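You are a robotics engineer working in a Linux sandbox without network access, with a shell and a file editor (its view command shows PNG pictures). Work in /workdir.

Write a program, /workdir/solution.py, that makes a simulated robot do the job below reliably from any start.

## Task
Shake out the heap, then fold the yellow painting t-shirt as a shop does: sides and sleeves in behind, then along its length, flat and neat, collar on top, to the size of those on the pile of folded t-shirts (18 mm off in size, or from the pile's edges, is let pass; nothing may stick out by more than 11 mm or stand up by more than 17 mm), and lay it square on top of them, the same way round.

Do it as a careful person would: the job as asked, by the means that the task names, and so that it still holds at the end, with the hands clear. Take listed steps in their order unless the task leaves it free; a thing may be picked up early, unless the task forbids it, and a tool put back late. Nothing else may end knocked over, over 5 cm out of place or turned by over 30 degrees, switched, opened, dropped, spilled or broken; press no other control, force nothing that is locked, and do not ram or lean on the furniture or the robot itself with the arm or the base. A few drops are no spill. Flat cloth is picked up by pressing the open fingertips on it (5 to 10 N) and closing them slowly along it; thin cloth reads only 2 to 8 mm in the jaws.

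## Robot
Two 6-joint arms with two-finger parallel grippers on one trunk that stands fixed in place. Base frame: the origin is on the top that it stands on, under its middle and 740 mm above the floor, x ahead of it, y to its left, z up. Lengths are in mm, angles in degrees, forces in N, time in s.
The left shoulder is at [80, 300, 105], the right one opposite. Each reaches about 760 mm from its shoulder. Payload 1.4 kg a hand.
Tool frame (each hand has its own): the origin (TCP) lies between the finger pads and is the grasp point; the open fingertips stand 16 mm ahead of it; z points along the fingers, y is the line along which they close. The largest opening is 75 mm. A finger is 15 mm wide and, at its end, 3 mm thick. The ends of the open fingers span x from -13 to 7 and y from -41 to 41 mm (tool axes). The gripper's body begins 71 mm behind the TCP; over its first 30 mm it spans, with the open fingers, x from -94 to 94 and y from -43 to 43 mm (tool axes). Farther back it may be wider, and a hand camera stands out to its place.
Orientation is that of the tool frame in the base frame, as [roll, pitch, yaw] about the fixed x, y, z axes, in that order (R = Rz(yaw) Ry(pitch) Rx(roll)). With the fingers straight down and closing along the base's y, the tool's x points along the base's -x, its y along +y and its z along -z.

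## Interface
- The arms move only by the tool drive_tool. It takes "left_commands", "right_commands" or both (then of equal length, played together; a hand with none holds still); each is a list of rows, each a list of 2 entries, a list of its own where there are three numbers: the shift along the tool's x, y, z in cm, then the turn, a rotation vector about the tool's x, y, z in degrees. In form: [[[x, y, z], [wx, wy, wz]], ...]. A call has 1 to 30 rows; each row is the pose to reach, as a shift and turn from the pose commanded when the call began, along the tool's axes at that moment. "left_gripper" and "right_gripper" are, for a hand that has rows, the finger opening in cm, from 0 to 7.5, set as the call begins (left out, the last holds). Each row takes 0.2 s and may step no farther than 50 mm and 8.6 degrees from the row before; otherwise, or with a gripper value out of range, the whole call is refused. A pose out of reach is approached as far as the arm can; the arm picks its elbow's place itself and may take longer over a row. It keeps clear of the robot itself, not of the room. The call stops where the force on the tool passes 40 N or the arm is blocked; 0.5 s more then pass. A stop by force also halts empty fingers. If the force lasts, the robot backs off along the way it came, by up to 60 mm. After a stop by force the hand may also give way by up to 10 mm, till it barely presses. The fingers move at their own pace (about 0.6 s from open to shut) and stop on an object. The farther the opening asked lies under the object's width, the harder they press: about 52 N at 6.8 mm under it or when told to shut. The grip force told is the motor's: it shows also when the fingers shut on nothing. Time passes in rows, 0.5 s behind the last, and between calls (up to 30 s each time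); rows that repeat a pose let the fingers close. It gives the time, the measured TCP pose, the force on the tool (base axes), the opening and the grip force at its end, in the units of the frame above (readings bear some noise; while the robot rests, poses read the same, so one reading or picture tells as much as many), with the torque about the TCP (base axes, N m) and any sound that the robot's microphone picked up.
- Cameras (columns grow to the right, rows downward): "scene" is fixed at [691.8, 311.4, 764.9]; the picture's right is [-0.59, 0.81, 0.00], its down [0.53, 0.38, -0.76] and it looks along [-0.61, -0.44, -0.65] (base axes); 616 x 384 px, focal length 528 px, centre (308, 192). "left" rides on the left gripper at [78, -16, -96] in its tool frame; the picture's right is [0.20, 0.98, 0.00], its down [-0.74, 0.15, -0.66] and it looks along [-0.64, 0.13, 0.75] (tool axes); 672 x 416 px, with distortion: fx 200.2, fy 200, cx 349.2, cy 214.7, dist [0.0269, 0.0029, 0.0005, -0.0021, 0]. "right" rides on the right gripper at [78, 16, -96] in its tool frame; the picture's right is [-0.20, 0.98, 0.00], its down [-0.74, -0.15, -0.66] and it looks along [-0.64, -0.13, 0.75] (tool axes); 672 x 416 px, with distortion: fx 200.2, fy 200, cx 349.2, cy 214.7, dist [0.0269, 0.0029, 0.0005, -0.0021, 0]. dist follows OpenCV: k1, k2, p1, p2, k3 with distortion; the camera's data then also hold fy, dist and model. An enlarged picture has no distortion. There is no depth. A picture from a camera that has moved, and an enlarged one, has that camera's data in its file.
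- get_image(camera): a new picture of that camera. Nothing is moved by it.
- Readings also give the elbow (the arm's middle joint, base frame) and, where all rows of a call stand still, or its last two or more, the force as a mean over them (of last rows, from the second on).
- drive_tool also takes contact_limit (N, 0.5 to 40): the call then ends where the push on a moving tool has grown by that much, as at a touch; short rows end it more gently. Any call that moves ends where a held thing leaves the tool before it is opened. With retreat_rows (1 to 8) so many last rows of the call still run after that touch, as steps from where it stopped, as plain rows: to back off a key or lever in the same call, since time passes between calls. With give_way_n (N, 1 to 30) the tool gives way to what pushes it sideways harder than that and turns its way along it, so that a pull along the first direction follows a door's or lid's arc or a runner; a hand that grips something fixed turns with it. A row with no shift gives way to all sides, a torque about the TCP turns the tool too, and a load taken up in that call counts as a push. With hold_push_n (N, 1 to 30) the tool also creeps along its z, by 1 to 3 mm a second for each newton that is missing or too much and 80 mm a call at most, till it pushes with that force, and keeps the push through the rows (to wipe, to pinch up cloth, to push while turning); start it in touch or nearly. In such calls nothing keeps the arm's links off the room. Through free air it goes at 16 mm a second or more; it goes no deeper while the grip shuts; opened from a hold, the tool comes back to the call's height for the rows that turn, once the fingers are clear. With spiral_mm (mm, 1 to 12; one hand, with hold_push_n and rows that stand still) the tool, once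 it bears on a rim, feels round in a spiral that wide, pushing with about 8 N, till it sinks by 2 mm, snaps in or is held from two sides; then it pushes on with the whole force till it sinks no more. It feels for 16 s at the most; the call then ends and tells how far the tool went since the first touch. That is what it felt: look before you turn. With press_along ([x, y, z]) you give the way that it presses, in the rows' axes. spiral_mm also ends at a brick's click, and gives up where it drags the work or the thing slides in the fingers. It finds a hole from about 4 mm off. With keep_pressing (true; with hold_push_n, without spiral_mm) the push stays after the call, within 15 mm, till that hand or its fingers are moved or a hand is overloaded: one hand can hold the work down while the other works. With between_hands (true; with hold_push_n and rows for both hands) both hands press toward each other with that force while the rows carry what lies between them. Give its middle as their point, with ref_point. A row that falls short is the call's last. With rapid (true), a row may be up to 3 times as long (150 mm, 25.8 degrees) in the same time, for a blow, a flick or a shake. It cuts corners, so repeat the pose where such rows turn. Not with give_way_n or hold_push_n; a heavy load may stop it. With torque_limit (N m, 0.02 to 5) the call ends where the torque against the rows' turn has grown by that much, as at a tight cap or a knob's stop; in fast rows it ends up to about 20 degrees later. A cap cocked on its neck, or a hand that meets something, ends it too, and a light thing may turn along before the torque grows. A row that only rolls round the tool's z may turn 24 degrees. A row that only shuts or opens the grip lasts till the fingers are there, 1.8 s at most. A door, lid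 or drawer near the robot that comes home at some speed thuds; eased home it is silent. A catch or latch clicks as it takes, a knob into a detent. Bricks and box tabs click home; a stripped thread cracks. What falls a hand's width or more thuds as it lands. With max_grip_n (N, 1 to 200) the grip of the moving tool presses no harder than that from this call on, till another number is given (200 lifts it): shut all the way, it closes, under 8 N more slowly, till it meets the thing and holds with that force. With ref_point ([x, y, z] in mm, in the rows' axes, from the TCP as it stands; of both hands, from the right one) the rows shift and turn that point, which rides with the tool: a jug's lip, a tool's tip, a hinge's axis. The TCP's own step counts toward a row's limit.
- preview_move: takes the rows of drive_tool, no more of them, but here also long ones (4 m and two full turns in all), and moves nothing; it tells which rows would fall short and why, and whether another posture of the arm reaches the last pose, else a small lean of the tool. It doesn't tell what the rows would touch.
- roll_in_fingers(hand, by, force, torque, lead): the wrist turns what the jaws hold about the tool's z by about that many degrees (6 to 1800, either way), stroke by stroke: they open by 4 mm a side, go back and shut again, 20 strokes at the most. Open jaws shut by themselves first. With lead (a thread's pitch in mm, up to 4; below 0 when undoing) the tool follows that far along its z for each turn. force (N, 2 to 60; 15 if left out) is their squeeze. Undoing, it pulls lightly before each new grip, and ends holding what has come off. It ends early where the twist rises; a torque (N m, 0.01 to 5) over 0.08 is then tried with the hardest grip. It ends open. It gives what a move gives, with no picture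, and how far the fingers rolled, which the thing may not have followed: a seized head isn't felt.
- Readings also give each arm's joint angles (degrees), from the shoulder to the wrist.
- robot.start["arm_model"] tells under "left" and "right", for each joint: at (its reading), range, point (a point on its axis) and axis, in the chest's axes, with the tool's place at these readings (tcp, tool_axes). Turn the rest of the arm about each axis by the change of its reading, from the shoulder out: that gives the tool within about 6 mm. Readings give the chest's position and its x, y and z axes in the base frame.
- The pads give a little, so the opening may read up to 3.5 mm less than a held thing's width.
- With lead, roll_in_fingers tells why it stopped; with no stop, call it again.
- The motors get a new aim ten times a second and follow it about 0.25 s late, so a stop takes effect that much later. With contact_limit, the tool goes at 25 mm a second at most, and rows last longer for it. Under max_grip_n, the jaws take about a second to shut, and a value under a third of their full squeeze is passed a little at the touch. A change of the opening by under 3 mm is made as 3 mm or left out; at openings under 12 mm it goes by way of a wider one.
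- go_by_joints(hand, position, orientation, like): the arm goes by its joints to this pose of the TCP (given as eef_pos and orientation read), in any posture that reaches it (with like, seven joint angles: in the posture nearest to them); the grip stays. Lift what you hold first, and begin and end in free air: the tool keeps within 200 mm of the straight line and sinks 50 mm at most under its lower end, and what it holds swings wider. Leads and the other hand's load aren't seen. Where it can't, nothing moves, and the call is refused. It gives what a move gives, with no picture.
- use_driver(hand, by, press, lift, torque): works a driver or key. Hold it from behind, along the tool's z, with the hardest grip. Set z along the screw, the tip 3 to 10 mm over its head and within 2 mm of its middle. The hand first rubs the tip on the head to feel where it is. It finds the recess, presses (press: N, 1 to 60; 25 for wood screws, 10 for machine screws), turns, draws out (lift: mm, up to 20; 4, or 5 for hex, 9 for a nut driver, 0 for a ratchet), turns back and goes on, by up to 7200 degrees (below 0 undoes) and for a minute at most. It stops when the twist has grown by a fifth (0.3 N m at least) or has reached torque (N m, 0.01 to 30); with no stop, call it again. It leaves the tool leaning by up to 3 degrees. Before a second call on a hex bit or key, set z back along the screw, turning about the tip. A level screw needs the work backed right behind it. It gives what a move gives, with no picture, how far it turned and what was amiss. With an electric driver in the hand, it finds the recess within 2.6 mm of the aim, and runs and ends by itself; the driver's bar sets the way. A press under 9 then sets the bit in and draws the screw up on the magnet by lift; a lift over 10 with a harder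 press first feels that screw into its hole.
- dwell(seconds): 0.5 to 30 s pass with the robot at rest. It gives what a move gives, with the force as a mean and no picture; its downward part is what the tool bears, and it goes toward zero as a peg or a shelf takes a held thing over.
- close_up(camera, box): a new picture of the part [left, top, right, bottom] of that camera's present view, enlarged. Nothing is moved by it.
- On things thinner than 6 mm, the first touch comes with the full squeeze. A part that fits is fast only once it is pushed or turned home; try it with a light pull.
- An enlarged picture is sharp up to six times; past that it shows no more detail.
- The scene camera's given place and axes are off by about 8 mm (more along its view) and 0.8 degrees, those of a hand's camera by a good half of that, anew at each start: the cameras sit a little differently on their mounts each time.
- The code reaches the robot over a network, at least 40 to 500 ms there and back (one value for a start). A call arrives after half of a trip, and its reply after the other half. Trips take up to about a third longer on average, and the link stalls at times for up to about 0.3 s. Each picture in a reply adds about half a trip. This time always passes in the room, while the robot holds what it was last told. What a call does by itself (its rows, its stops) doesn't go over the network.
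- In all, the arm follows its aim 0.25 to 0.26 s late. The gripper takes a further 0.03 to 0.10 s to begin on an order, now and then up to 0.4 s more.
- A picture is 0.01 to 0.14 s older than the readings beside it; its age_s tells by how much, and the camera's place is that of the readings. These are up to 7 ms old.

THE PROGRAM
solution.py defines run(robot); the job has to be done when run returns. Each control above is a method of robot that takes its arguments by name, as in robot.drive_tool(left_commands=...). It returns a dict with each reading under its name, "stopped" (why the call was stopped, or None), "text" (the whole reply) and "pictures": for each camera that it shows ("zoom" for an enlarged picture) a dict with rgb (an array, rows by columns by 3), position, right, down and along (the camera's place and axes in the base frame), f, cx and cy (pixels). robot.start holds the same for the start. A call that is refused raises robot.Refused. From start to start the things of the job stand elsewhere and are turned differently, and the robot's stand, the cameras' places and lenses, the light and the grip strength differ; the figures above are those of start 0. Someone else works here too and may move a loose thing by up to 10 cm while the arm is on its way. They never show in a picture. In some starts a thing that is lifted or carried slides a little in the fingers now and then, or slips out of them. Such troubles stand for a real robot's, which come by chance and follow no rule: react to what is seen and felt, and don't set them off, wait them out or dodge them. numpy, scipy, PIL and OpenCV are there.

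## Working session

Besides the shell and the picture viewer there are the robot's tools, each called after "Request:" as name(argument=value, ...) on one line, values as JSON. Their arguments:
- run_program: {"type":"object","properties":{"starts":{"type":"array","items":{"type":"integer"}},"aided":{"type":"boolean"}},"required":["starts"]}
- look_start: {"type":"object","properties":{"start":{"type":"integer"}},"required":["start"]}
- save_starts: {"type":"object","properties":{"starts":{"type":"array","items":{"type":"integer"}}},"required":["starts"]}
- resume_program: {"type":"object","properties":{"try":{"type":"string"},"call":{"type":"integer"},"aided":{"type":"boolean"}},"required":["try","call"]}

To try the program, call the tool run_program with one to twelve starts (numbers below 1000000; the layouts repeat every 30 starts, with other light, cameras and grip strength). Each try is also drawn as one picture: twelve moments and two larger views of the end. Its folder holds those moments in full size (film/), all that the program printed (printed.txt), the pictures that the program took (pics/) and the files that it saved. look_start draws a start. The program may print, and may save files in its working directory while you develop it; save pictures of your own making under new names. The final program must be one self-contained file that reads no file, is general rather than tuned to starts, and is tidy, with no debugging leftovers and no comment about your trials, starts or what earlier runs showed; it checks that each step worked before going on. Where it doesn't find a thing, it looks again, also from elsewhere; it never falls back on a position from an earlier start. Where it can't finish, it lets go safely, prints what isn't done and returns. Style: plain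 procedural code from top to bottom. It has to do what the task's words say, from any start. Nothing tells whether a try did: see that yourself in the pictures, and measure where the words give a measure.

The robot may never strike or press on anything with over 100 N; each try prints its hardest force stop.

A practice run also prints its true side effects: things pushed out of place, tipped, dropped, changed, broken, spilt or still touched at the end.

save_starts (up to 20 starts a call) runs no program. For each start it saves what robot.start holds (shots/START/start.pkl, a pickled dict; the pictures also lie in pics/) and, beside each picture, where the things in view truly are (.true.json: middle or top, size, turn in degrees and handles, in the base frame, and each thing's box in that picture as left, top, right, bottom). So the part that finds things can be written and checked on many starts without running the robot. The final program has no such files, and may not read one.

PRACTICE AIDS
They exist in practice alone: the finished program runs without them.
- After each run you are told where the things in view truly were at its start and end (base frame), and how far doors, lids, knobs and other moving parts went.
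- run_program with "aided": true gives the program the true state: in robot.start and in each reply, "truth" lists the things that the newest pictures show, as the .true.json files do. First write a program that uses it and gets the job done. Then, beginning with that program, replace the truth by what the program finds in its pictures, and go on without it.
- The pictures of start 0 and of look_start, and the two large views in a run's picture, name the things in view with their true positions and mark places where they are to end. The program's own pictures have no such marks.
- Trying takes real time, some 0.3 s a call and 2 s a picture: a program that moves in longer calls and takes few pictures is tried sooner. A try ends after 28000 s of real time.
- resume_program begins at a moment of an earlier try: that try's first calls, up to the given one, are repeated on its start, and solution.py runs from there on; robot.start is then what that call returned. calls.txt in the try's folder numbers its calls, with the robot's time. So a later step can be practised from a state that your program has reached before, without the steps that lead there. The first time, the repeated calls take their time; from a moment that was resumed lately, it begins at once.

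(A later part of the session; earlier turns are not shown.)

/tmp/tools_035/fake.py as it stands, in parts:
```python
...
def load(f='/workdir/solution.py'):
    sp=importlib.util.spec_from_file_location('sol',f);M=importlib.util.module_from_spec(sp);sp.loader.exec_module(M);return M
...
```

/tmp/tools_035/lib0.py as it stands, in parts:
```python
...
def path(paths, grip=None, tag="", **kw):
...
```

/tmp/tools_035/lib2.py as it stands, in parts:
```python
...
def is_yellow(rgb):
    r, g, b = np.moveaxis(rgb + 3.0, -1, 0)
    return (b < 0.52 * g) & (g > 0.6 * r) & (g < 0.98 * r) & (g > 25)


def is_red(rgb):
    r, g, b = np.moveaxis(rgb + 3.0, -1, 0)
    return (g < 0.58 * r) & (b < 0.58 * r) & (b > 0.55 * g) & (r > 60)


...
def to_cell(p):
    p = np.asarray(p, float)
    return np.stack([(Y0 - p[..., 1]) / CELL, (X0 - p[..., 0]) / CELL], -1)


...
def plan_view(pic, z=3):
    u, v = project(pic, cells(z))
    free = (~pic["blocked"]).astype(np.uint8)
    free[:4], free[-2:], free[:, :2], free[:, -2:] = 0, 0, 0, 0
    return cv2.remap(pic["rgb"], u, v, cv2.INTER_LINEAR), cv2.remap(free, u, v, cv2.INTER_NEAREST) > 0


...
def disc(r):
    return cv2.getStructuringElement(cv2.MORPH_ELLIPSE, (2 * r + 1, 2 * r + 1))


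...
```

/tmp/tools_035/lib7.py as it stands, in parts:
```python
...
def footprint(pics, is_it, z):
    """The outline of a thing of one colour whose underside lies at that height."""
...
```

```bash
cd /workdir; for s in 166 172 156; do echo == $s; sed -n '/^placed/,/^RESULT/p' runs/034_start$s/log.txt | grep -v "^pat \|^   T \|^pile\|^side\|^aside" | cut -c1-200 | head -42; done
```

```text
== 166
placed {'left': [4.0, 8.0], 'right': [-2.0, 4.0]} far 115
open t=470.2/2596 | l [310 516  79] e[ 5 -2  1]/0 tilt13 F[4 5 1] o25.9 g0 c52 
off t=471.7/2608 | l [292 563 149] e[ 5 -2  2]/0 tilt5 F[-2 -2 -2] o25.9 g0 c57 
open t=472.8/2615 | r [273 376  73] e[2 0 2]/0 tilt71 F[ 0 -1 -1] o25.9 g0 c52 
off t=474.3/2623 | r [283 322 141] e[ 2 -1  0]/0 tilt68 F[2 4 0] o25.9 g0 c84 
beside 0.0
ONPILE laid [[30, 3], [-14, 9], [8, -9], [-26, -22]] size [207 223] off [17 11] 3.3 out [12.  7.]
   TC [[143, 106], [89, -106], [-77, -88], [-80, 124]] red [325.0, 445.0, 31.0] -16.0 top 92.0
draw [-1  1] 0 22
over t=486.5/2632 | l [372 354 133] e[ 5 -1  2]/0 tilt3 F[2 0 0] o35.7 g0 c517 
press t=487.9/2640 | l [373 355  64] e[ 4 -1 -5]/1 tilt3 F[ 4 -1 16] o35.7 g0 c517 
shut t=490.0/2659 | l [375 362  64] e[ 2 -8 -5]/3 tilt5 F[ 3  0 16] o3.8 g56 c517 
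draw t=491.6/2676 | l [368 334  68] e[ 2 -8 -1]/2 tilt5 F[3 2 2] o3.8 g55 c514 
open t=492.7/2685 | l [367 330  67] e[ 3 -3  0]/0 tilt3 F[2 0 3] o25.5 g0 c514 
off t=493.8/2692 | l [364 331 136] e[ 2 -1  1]/0 tilt3 F[ 1  0 -2] o25.5 g0 c514 
draw [-1 -1] 0 18
over t=495.3/2693 | l [240 399 135] e[5 0 0]/0 tilt3 F[1 0 1] o33.6 g0 c510 
press t=496.8/2701 | l [245 400  62] e[ 0 -1 -3]/0 tilt3 F[ 1  1 12] o33.6 g0 c514 
shut t=498.6/2719 | l [241 399  62] e[ 4  1 -3]/1 tilt4 F[-2 -2  8] o3.1 g49 c514 
draw t=500.3/2731 | l [241 380  67] e[-2 -2  0]/0 tilt3 F[1 2 0] o3.1 g49 c511 
open t=501.4/2739 | l [240 379  66] e[-2 -2  1]/1 tilt3 F[1 1 1] o26.2 g0 c511 
off t=502.5/2744 | l [242 379 136] e[-1  0  0]/0 tilt3 F[ 0 -1 -1] o26.2 g0 c509 
beside 0.0
ONPILE drawn [[2, 14], [12, 15], [-8, -23], [-12, -23]] size [210 225] off [-3 19] -2.0 out [9. 5.]
   TC [[137, 109], [87, -107], [-91, -85], [-84, 122]] red [329.0, 432.0, 31.0] -23.0 top 90.0
draw [ 1 -1] 1 19
over t=510.3/2751 | l [270 518 135] e[-1 -2  0]/0 tilt3 F[2 1 0] o35.3 g0 c542 
press t=512.3/2762 | l [269 516  62] e[ 0  0 -3]/0 tilt2 F[-1  1  7] o32.2 g1 c542 
shut t=514.0/2776 | l [271 514  62] e[-2  2 -3]/1 tilt2 F[1 1 6] o4.9 g42 c542 
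draw t=515.7/2790 | l [249 522  67] e[-3  1  0]/1 tilt2 F[4 2 0] o4.9 g41 c542 
open t=516.8/2798 | l [248 521  67] e[-2  2  0]/1 tilt2 F[1 1 0] o25.9 g0 c542 
off t=517.8/2805 | l [250 520 136] e[-2  1  1]/0 tilt2 F[-1 -1 -2] o25.9 g0 c541 
draw [-1 -1] 1 19
over t=519.1/2812 | l [238 407 136] e[ 0  1 -1]/0 tilt3 F[0 0 0] o33.9 g0 c510 
press t=520.6/2818 | l [239 408  61] e[-1  0 -2]/0 tilt3 F[2 3 8] o33.9 g0 c516 
shut t=522.4/2841 | l [240 408  60] e[-3  0 -1]/1 tilt2 F[-1  0  2] o0.0 g55 c517 
open t=523.5/2851 | l [238 408  59] e[0 0 0]/0 tilt3 F[0 0 3] o25.9 g0 c516 
off t=524.5/2857 | l [238 407 129] e[-1  1  1]/0 tilt3 F[ 0  0 -1] o25.9 g0 c510 
beside 0.0
ONPILE drawn [[3, 1], [7, 4], [-9, 6], [-6, -10]] size [205 239] off [-2  1] -0.1 out [10.  7.]
   TC [[136, 91], [79, -141], [-92, -92], [-79, 118]] red [329.0, 432.0, 31.0] -23.0 top 84.0
over t=532.2/2863 | l [405 354 140] e[-1 -1  2]/0 tilt4 F[0 0 1] o39.5 g0 c517 
== 172
placed {'left': [5.0, 8.0], 'right': [1.0, 3.0]} far 115
open t=649.0/3193 | l [334 536  80] e[ 5 -1  1]/1 tilt8 F[3 3 1] o26.4 g0 c42 
off t=650.5/3207 | l [323 585 150] e[4 0 1]/0 tilt8 F[-3 -3 -2] o26.4 g0 c46 
open t=651.6/3217 | r [270 389  79] e[ 1  0 -4]/2 tilt76 F[-2 -5  2] o26.4 g0 c40 
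off t=653.1/3227 | r [272 332 136] e[5 2 5]/0 tilt71 F[ 1  2 -1] o26.5 g0 c66 
beside 0.0
ONPILE laid [[18, -5], [-7, -3], [-5, -4], [-12, -15]] size [213 234] off [6 2] 5.2 out [11.  7.]
   TC [[130, 120], [93, -99], [-81, -79], [-95, 114]] red [324.0, 442.0, 31.0] -19.0 top 83.0
draw [-1  1] 0 13
over t=665.9/3237 | l [378 349 136] e[-1 -1 -1]/0 tilt1 F[1 0 0] o33.5 g0 c517 
press t=667.4/3245 | l [377 349  64] e[ 0 -1 -5]/0 tilt1 F[ 2 -1 11] o33.3 g0 c517 
shut t=669.1/3261 | l [378 353  64] e[-1 -5 -5]/2 tilt2 F[1 0 7] o5.3 g43 c517 
draw t=670.8/3276 | l [372 336  68] e[-2 -4 -1]/1 tilt2 F[2 2 1] o5.1 g44 c515 
open t=671.9/3283 | l [371 333  68] e[-1 -1 -2]/0 tilt1 F[-2  1  0] o26.2 g0 c515 
off t=672.9/3291 | l [371 332 140] e[ 0  0 -1]/0 tilt1 F[-2  1 -2] o26.2 g0 c515 
beside 0.0
ONPILE drawn [[3, -1], [5, 0], [-10, -9], [-4, -22]] size [216 237] off [-2  5] 1.4 out [10.  6.]
   TC [[113, 131], [97, -95], [-88, -77], [-108, 110]] red [324.0, 442.0, 31.0] -19.0 top 81.0
draw [-1 -1] 1 11
over t=681.4/3299 | l [230 432 135] e[1 0 0]/0 tilt0 F[1 2 1] o35.5 g0 c515 
press t=683.4/3308 | l [234 432  62] e[-2  1 -3]/1 tilt1 F[ 2  2 11] o32.5 g0 c521 
shut t=685.1/3320 | l [236 430  62] e[-5  2 -3]/1 tilt2 F[0 1 6] o3.2 g57 c521 
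draw t=686.8/3330 | l [221 439  68] e[-4  0 -1]/1 tilt1 F[2 0 1] o3.2 g57 c518 
open t=687.9/3337 | l [221 439  68] e[-4  0  0]/1 tilt1 F[ 1  0 -1] o26.2 g0 c518 
off t=689.0/3343 | l [222 438 137] e[-1  0  0]/0 tilt1 F[-1  0 -2] o26.2 g0 c514 
beside 0.0
ONPILE drawn [[4, -2], [4, -3], [-10, -6], [-6, -11]] size [216 237] off [-1  3] 1.1 out [10.  5.]
   TC [[113, 130], [104, -96], [-86, -86], [-108, 107]] red [324.0, 442.0, 31.0] -19.0 top 80.0
over t=697.1/3349 | l [405 350 144] e[-3  1 -2]/1 tilt3 F[0 0 2] o40.3 g0 c517 
beside 0.0
ONPILE patted [[2, 2], [6, 0], [-10, -3], [-3, -12]] size [215 244] off [-3  4] 1.7 out [9. 6.]
   TC [[111, 132], [102, -99], [-89, -83], [-107, 113]] red [324.0, 442.0, 31.0] -19.0 top 72.0
FIT edges [-1.  4.  2. -6.] size [-2. -4.] out [9. 6.] up 5.0
RESULT 0.6481674842949167 767.2
== 156
placed {'left': [4.0, 5.0], 'right': [-1.0, 5.0]} far 115
open t=438.7/2519 | l [294 523  78] e[5 0 1]/0 tilt27 F[-1 -1 -1] o26.5 g0 c84 
off t=440.6/2534 | l [274 565 149] e[4 1 2]/0 tilt5 F[3 5 1] o26.5 g0 c82 
open t=441.8/2544 | r [271 339  78] e[ 1  0 -6]/2 tilt71 F[-3 -5  1] o25.8 g0 c77 
off t=443.5/2555 | r [276 284 138] e[4 1 3]/0 tilt70 F[ 1  4 -1] o26.0 g0 c111 
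beside 0.0
ONPILE laid [[17, -10], [3, -12], [18, -6], [-4, -7]] size [220 225] off [8 0] 2.4 out [9. 5.]
   TC [[119, 110], [132, -57], [-95, -99], [-105, 97]] red [316.0, 407.0, 31.0] -8.0 top 85.0
draw [-1  1] 0 7
over t=455.2/2565 | l [378 324 134] e[5 0 1]/1 tilt3 F[3 1 1] o33.6 g0 c516 
press t=456.9/2574 | l [382 323  64] e[ 1  0 -5]/0 tilt3 F[ 4  0 13] o33.6 g0 c516 
shut t=458.9/2597 | l [382 330  63] e[ 1 -6 -4]/2 tilt3 F[ 3  1 10] o4.0 g54 c516 
draw t=460.8/2614 | l [380 316  68] e[ 1 -4 -1]/1 tilt3 F[3 1 0] o4.0 g54 c514 
open t=462.0/2623 | l [380 312  68] e[ 2  0 -1]/0 tilt2 F[1 0 0] o26.0 g0 c514 
off t=463.2/2631 | l [378 312 138] e[1 0 0]/0 tilt2 F[-5  1 -2] o26.0 g0 c514 
draw [-1 -1] 0 12
over t=464.9/2633 | l [233 345 134] e[3 0 1]/0 tilt2 F[1 0 1] o34.0 g0 c507 
press t=466.6/2639 | l [235 345  63] e[ 1  0 -4]/0 tilt2 F[ 1  0 16] o33.8 g0 c508 
shut t=468.6/2657 | l [233 346  61] e[ 3 -1 -2]/1 tilt2 F[1 2 9] o2.9 g54 c508 
draw t=470.4/2671 | l [235 329  68] e[-1  0 -1]/0 tilt2 F[0 0 1] o2.9 g54 c510 
open t=471.7/2681 | l [234 328  67] e[0 1 0]/0 tilt2 F[-1  1 -1] o26.0 g0 c510 
off t=472.9/2687 | l [235 328 135] e[-1 -1  2]/0 tilt2 F[-1  0 -2] o26.0 g0 c509 
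beside 0.0
ONPILE drawn [[13, -8], [13, -9], [18, -4], [12, -3]] size [229 237] off [ 0 -3] 3.5 out [15.  5.]
   TC [[113, 115], [93, -101], [-119, -90], [-102, 102]] red [316.0, 406.0, 31.0] -9.0 top 78.0
over t=481.2/2694 | l [408 344 142] e[-1  0  0]/0 tilt4 F[-1  0 -1] o39.9 g0 c519 
beside 0.0
ONPILE patted [[8, -8], [12, -8], [16, 0], [14, -2]] size [230 242] off [ 0 -5] 3.8 out [16.  6.]
   TC [[112, 114], [92, -104], [-120, -95], [-109, 98]] red [316.0, 406.0, 31.0] -9.0 top 74.0
FIT edges [15. 14. -8.  0.] size [15. -4.] out [16.  6.] up 5.0
RESULT 1.189892534059511 556.5
```

```bash
cd /workdir; cat > /tmp/pm.py <<'E'
import sys,glob,cv2,numpy as np,pickle
sys.path.insert(0,'/workdir/tools');import fake
M=fake.load();ims=[]
for run in sys.argv[1:]:
 for d in sorted(glob.glob('/workdir/runs/%s_*'%run)):
  ps=sorted(glob.glob(d+'/*_pile.pkl'))
  for f in sorted(glob.glob(d+'/*_patted.pkl')):
    pics,truth,pile,reach=pickle.load(open(f,'rb'))
    p0=pickle.load(open([p for p in ps if p<f][-1],'rb'))
    r0=[x for x in p0[1] or [] if 'red' in x['name']];r=[x for x in truth or [] if 'red' in x['name']]
    mv=r and r0 and (np.subtract(r[0]['centre'],r0[0]['centre'])[:2],r[0]['yaw']-r0[0]['yaw'])
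    y=M.footprint(pics,M.is_yellow,47)
    both=M.footprint(pics,lambda rgb:M.is_yellow(rgb)|M.is_red(rgb),29)
    before=M.footprint(p0[0],M.is_red,29)
    red=np.zeros(M.SHAPE,bool)
    for p in pics:
        rgb,free=M.plan_view(p,29);red|=M.is_red(rgb.astype(float))&free
    out=cv2.distanceTransform(np.uint8(~before),cv2.DIST_L2,5)*2
    o=out[red&both]
    print(f[14:30],mv,'excess',np.sort(o)[::-1][[0,min(10,len(o)-1),min(40,len(o)-1)]].round() if len(o) else 0,(o>5).sum()*4)
    row=[]
    for p in pics:
        im=M.plan_view(p,29)[0][...,::-1].copy();im[before&~(cv2.erode(np.uint8(before),M.disc(1))>0)]=255;im[red&both&(out>5)]=(255,0,255)
        row.append(cv2.getRectSubPix(im,(170,170),tuple(map(float,M.to_cell(pile[0])))))
    im=np.hstack(row);cv2.putText(im,f[14:27],(3,14),0,.5,(0,0,0),1);ims.append(im)
ims=ims[-20:];ims+=[0*ims[0]]*(-len(ims)%4)
cv2.imwrite('/workdir/view/a.png',np.vstack([np.hstack(ims[i:i+4]) for i in range(0,len(ims),4)]))
E
python3 /tmp/pm.py 033 034
```

```text
033_start121/16_ (array([-1., -1.]), 0.0) excess [2. 0. 0.] 0
033_start122/14_ (array([-1.,  0.]), 1.0) excess [4. 2. 2.] 0
033_start124/21_ (array([0., 0.]), 0.0) excess [2. 0. 0.] 0
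033_start125/17_ (array([ 0., -1.]), 0.0) excess [3. 2. 0.] 0
033_start127/15_ (array([-2., -3.]), -3.0) excess [4. 2. 2.] 0
033_start127/17_ (array([-2., -3.]), -3.0) excess [4. 4. 2.] 0
033_start129/17_ (array([0., 0.]), 0.0) excess [0. 0. 0.] 0
033_start131/20_ (array([-1.,  0.]), 0.0) excess [4. 2. 2.] 0
033_start134/27_ (array([-1.,  0.]), 0.0) excess [0. 0. 0.] 0
033_start138/20_ (array([-1.,  0.]), -1.0) excess [8. 0. 0.] 16
033_start138/22_ (array([-1.,  0.]), -1.0) excess [8. 0. 0.] 16
033_start140/14_ (array([ 0., -1.]), 0.0) excess [6. 6. 0.] 44
033_start144/18_ (array([0., 0.]), 0.0) excess [4. 0. 0.] 0
034_start153/26_ (array([ 2., -3.]), -1.0) excess [11.  4.  2.] 20
034_start156/19_ (array([-7., -4.]), -1.0) excess [0. 0. 0.] 0
034_start156/21_ (array([-7., -4.]), -1.0) excess [0. 0. 0.] 0
034_start160/19_ (array([-3., -3.]), -1.0) excess [6. 4. 2.] 4
034_start160/21_ (array([-3., -3.]), -1.0) excess [4. 4. 2.] 0
034_start162/20_ (array([-2.,  0.]), 0.0) excess [4. 3. 2.] 0
034_start163/34_ (array([-1.,  0.]), 0.0) excess [0. 0. 0.] 0
034_start165/35_ (array([-5., -4.]), -2.0) excess [10.  8.  6.] 328
034_start166/24_ (array([  4., -13.]), -7.0) excess [7. 4. 0.] 20
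034_start167/27_ (array([-2., -3.]), 0.0) excess [6. 4. 2.] 4
034_start167/29_ (array([-2., -3.]), 0.0) excess [6. 4. 2.] 4
034_start169/19_ (array([-1.,  0.]), 1.0) excess [2. 0. 0.] 0
034_start169/21_ (array([-1.,  0.]), 1.0) excess [8. 0. 0.] 4
034_start172/31_ (array([-10.,  -8.]), 2.0) excess [16. 13. 12.] 648
```

View /workdir/view/a.png

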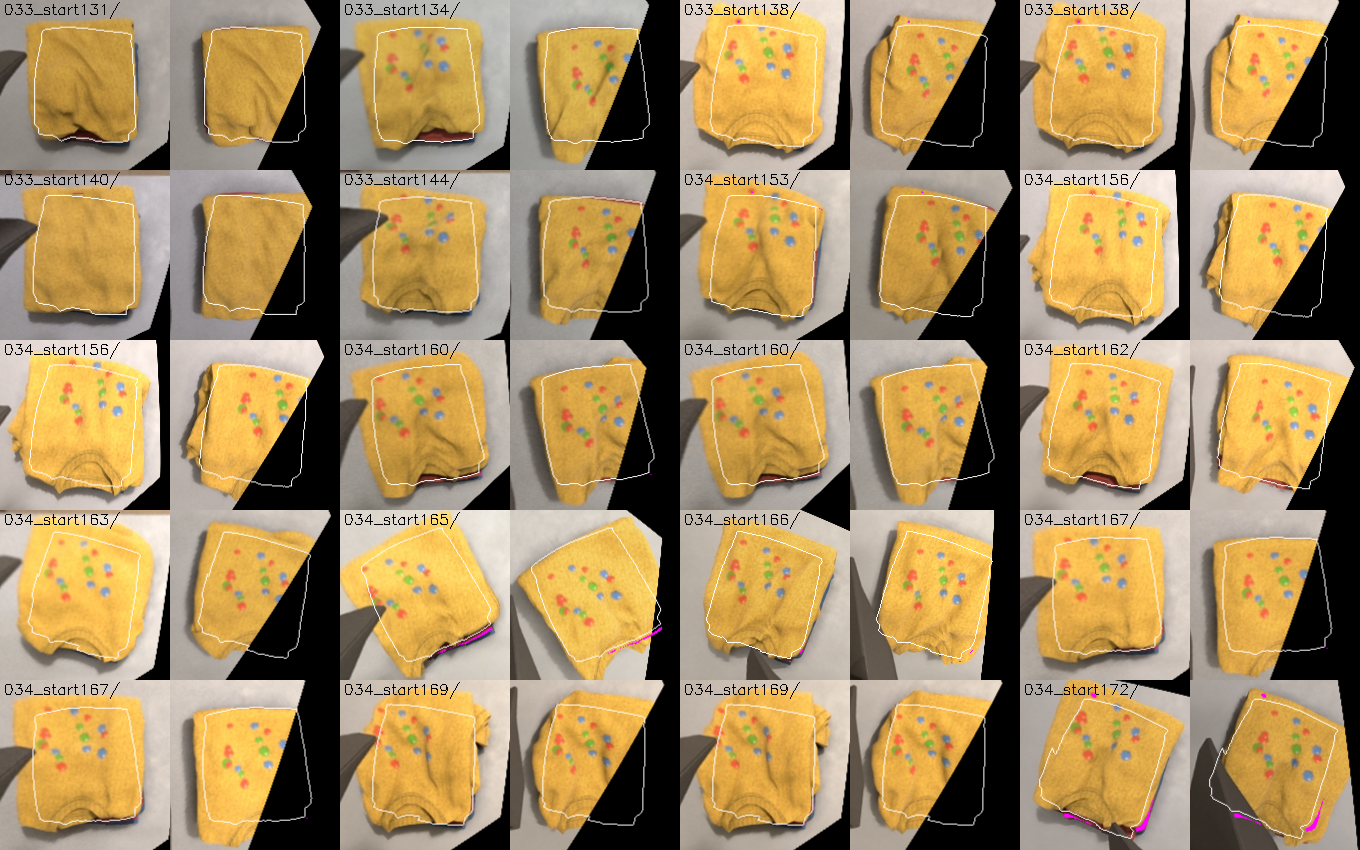

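```bash
cd /workdir; cat > /tmp/pm2.py <<'E'
import sys,glob,cv2,numpy as np,pickle
sys.path.insert(0,'/workdir/tools');import fake
M=fake.load()
def is_pile(rgb): return M.is_red(rgb)|(rgb[...,2]+3>1.45*(rgb[...,0]+3))
for run in sys.argv[1:]:
 for d in sorted(glob.glob('/workdir/runs/%s_*'%run)):
  ps=sorted(glob.glob(d+'/*_pile.pkl'))
  for f in sorted(glob.glob(d+'/*_patted.pkl'))[:1]:
    pics,truth,pile,reach=pickle.load(open(f,'rb'))
    p0=pickle.load(open([p for p in ps if p<f][-1],'rb'))
    r0=[x for x in p0[1] or [] if 'red' in x['name']];r=[x for x in truth or [] if 'red' in x['name']]
    mv=r and r0 and (np.subtract(r[0]['centre'],r0[0]['centre'])[:2],r[0]['yaw']-r0[0]['yaw'])
    o_=[]
    for z in (29,18):
        both=M.footprint(pics,lambda rgb:M.is_yellow(rgb)|is_pile(rgb),z)
        before=M.footprint(p0[0],is_pile,z)
        y=M.footprint(pics,M.is_yellow,z)
        out=cv2.distanceTransform(np.uint8(~before),cv2.DIST_L2,5)*2
        red=np.zeros(M.SHAPE,bool)
        for p in pics:
            rgb,free=M.plan_view(p,z);red|=is_pile(rgb.astype(float))&free
        for o in (out[red&both],out[both&~y]):
            o=np.r_[o,np.zeros(50)];o_.append(np.sort(o)[::-1][[10,40]].round())
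    print(f[14:30],mv,*o_)
E
python3 /tmp/pm2.py 032 033 034
```

```text
032_start106/22_ (array([0., 0.]), 0.0) [13.  6.] [12.  6.] [19. 13.] [12.  6.]
032_start112/20_ (array([ 0., -1.]), 1.0) [6. 3.] [6. 3.] [3. 2.] [3. 2.]
032_start117/20_ (array([0., 0.]), 0.0) [2. 0.] [2. 0.] [2. 0.] [2. 0.]
032_start61/21_p (array([0., 0.]), 0.0) [2. 2.] [2. 2.] [2. 2.] [2. 2.]
033_start121/16_ (array([-1., -1.]), 0.0) [0. 0.] [0. 0.] [0. 0.] [0. 0.]
033_start122/14_ (array([-1.,  0.]), 1.0) [2. 2.] [2. 2.] [2. 2.] [2. 2.]
033_start124/21_ (array([0., 0.]), 0.0) [0. 0.] [2. 0.] [0. 0.] [0. 0.]
033_start125/17_ (array([ 0., -1.]), 0.0) [2. 0.] [2. 0.] [2. 0.] [2. 0.]
033_start127/15_ (array([-2., -3.]), -3.0) [4. 2.] [4. 2.] [4. 2.] [4. 2.]
033_start129/17_ (array([0., 0.]), 0.0) [2. 0.] [2. 0.] [2. 0.] [2. 0.]
033_start131/20_ (array([-1.,  0.]), 0.0) [6. 2.] [6. 4.] [2. 2.] [2. 2.]
033_start134/27_ (array([-1.,  0.]), 0.0) [0. 0.] [0. 0.] [0. 0.] [0. 0.]
033_start138/20_ (array([-1.,  0.]), -1.0) [0. 0.] [0. 0.] [0. 0.] [0. 0.]
033_start140/14_ (array([ 0., -1.]), 0.0) [6. 0.] [6. 2.] [2. 0.] [2. 0.]
033_start144/18_ (array([0., 0.]), 0.0) [0. 0.] [2. 0.] [2. 0.] [4. 0.]
034_start153/26_ (array([ 2., -3.]), -1.0) [4. 2.] [7. 4.] [6. 3.] [7. 4.]
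034_start156/19_ (array([-7., -4.]), -1.0) [0. 0.] [0. 0.] [0. 0.] [0. 0.]
034_start160/19_ (array([-3., -3.]), -1.0) [4. 2.] [4. 2.] [4. 2.] [4. 2.]
034_start162/20_ (array([-2.,  0.]), 0.0) [4. 2.] [4. 2.] [3. 2.] [3. 2.]
034_start163/34_ (array([-1.,  0.]), 0.0) [0. 0.] [0. 0.] [0. 0.] [0. 0.]
034_start165/35_ (array([-5., -4.]), -2.0) [9. 6.] [9. 7.] [7. 6.] [8. 6.]
034_start166/24_ (array([  4., -13.]), -7.0) [16.  0.] [16. 13.] [13.  0.] [14. 10.]
034_start167/27_ (array([-2., -3.]), 0.0) [4. 2.] [4. 3.] [4. 2.] [4. 2.]
034_start169/19_ (array([-1.,  0.]), 1.0) [0. 0.] [0. 0.] [0. 0.] [0. 0.]
034_start172/31_ (array([-10.,  -8.]), 2.0) [12. 11.] [12. 11.] [13. 12.] [13. 12.]
```

```bash
cd /workdir; grep -A3 "ONPILE patted" runs/034_*/log.txt | grep -v "   T \|^--" | grep "ONPILE\|TC" | cut -c6-170; grep "^FIT" runs/034_*/log.txt
```

```text
034_start153/log.txt:ONPILE patted [[5, 4], [3, -6], [-5, -6], [-9, -2]] size [208 239] off [2 3] -0.1 out [5. 5.]
034_start153/log.txt-   TC [[106, 121], [101, -91], [-87, -109], [-102, 85]] red [326.0, 380.0, 31.0] -8.0 top 77.0
034_start156/log.txt:ONPILE patted [[8, -8], [12, -8], [16, 0], [14, -2]] size [230 242] off [ 0 -5] 3.8 out [16.  6.]
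034_start156/log.txt-   TC [[112, 114], [92, -104], [-120, -95], [-109, 98]] red [316.0, 406.0, 31.0] -9.0 top 74.0
034_start156/log.txt:ONPILE patted [[8, -8], [12, -8], [17, 0], [14, -1]] size [230 242] off [ 0 -5] 3.8 out [16.  6.]
034_start156/log.txt-   TC [[112, 114], [92, -104], [-120, -95], [-109, 98]] red [316.0, 406.0, 31.0] -9.0 top 74.0
034_start160/log.txt:ONPILE patted [[5, -8], [21, 2], [-5, 6], [0, -9]] size [224 239] off [-6 -3] -1.9 out [7. 8.]
034_start160/log.txt-   TC [[-94, 114], [116, 108], [95, -117], [-97, -97]] red [307.0, 397.0, 31.0] 9.0 top 77.0
034_start160/log.txt:ONPILE patted [[4, -8], [21, 2], [-6, 6], [0, -8]] size [222 241] off [-6 -3] -2.0 out [7. 7.]
034_start160/log.txt-   TC [[-94, 114], [116, 108], [95, -117], [-97, -97]] red [307.0, 397.0, 31.0] 9.0 top 77.0
034_start162/log.txt:ONPILE patted [[7, 5], [7, 5], [-8, 1], [3, -10]] size [222 246] off [-2  7] 4.1 out [6. 5.]
034_start162/log.txt-   TC [[118, 116], [90, -109], [-107, -89], [-110, 120]] red [328.0, 361.0, 31.0] -11.0 top 79.0
034_start163/log.txt:ONPILE patted [[14, 3], [17, 19], [1, 12], [12, 0]] size [233 248] off [-2  2] 1.9 out [3. 7.]
034_start163/log.txt-   TC [[120, 116], [103, -104], [-107, -103], [-104, 130]] red [367.0, 339.0, 31.0] -13.0 top 73.0
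034_start165/log.txt:ONPILE patted [[16, -11], [15, -5], [-4, 13], [9, -13]] size [229 228] off [-4  0] 3.4 out [ 6. 17.]
034_start165/log.txt-   TC [[-109, 113], [130, 99], [90, -128], [-116, -87]] red [324.0, 338.0, 31.0] 25.0 top 72.0
034_start166/log.txt:ONPILE patted [[-1, 4], [14, 6], [-7, 7], [-4, -4]] size [209 242] off [-4  1] -1.6 out [7. 8.]
034_start166/log.txt-   TC [[135, 97], [81, -136], [-94, -95], [-89, 118]] red [329.0, 432.0, 31.0] -23.0 top 74.0
034_start167/log.txt:ONPILE patted [[11, -4], [14, -11], [7, 3], [-5, -11]] size [231 238] off [ 1 -6] -3.9 out [4. 6.]
034_start167/log.txt-   TC [[-106, 101], [115, 116], [120, -105], [-87, -106]] red [355.0, 426.0, 31.0] 4.0 top 75.0
034_start167/log.txt:ONPILE patted [[11, -5], [15, -11], [7, 2], [-5, -11]] size [231 236] off [ 1 -6] -3.9 out [4. 7.]
034_start167/log.txt-   TC [[-106, 101], [115, 116], [120, -105], [-87, -106]] red [355.0, 426.0, 31.0] 4.0 top 75.0
034_start169/log.txt:ONPILE patted [[9, 10], [17, 19], [-1, 8], [-11, -8]] size [218 263] off [1 8] -5.4 out [13.  7.]
034_start169/log.txt-   TC [[56, 137], [85, -123], [-88, -105], [-121, 111]] red [338.0, 429.0, 31.0] -5.0 top 89.0
034_start169/log.txt:ONPILE patted [[10, 10], [18, 18], [0, 9], [-9, -9]] size [219 263] off [2 7] -5.9 out [14.  7.]
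034_start169/log.txt-   TC [[56, 137], [85, -123], [-88, -105], [-121, 111]] red [338.0, 429.0, 31.0] -5.0 top 89.0
034_start172/log.txt:ONPILE patted [[2, 2], [6, 0], [-10, -3], [-3, -12]] size [215 244] off [-3  4] 1.7 out [9. 6.]
034_start172/log.txt-   TC [[111, 132], [102, -99], [-89, -83], [-107, 113]] red [324.0, 442.0, 31.0] -19.0 top 72.0
runs/034_start153/log.txt:FIT edges [ 3.  0.  2. -4.] size [-8. -8.] out [5. 5.] up 5.0
runs/034_start156/log.txt:FIT edges [15. 14. -8.  0.] size [15. -4.] out [16.  6.] up 5.0
runs/034_start160/log.txt:FIT edges [ 3. 16. -0.  3.] size [ 8. -8.] out [7. 8.] up 5.0
runs/034_start162/log.txt:FIT edges [ 4.  7.  5. -1.] size [ 5. -0.] out [6. 5.] up 8.0
runs/034_start163/log.txt:FIT edges [12. 16. 15. 10.] size [18.  3.] out [3. 7.] up inf
runs/034_start165/log.txt:FIT edges [11. 14. -7.  7.] size [ 13. -18.] out [ 6. 17.] up 4.0
runs/034_start166/log.txt:FIT edges [-3. 10.  6.  5.] size [-6. -1.] out [7. 8.] up 5.0
runs/034_start167/log.txt:FIT edges [10. 10. -6. -0.] size [13. -8.] out [4. 6.] up 4.0
runs/034_start169/log.txt:FIT edges [ 6. 10. 17.  5.] size [ 3. 17.] out [13.  7.] up inf
runs/034_start172/log.txt:FIT edges [-1.  4.  2. -6.] size [-2. -4.] out [9. 6.] up 5.0
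```

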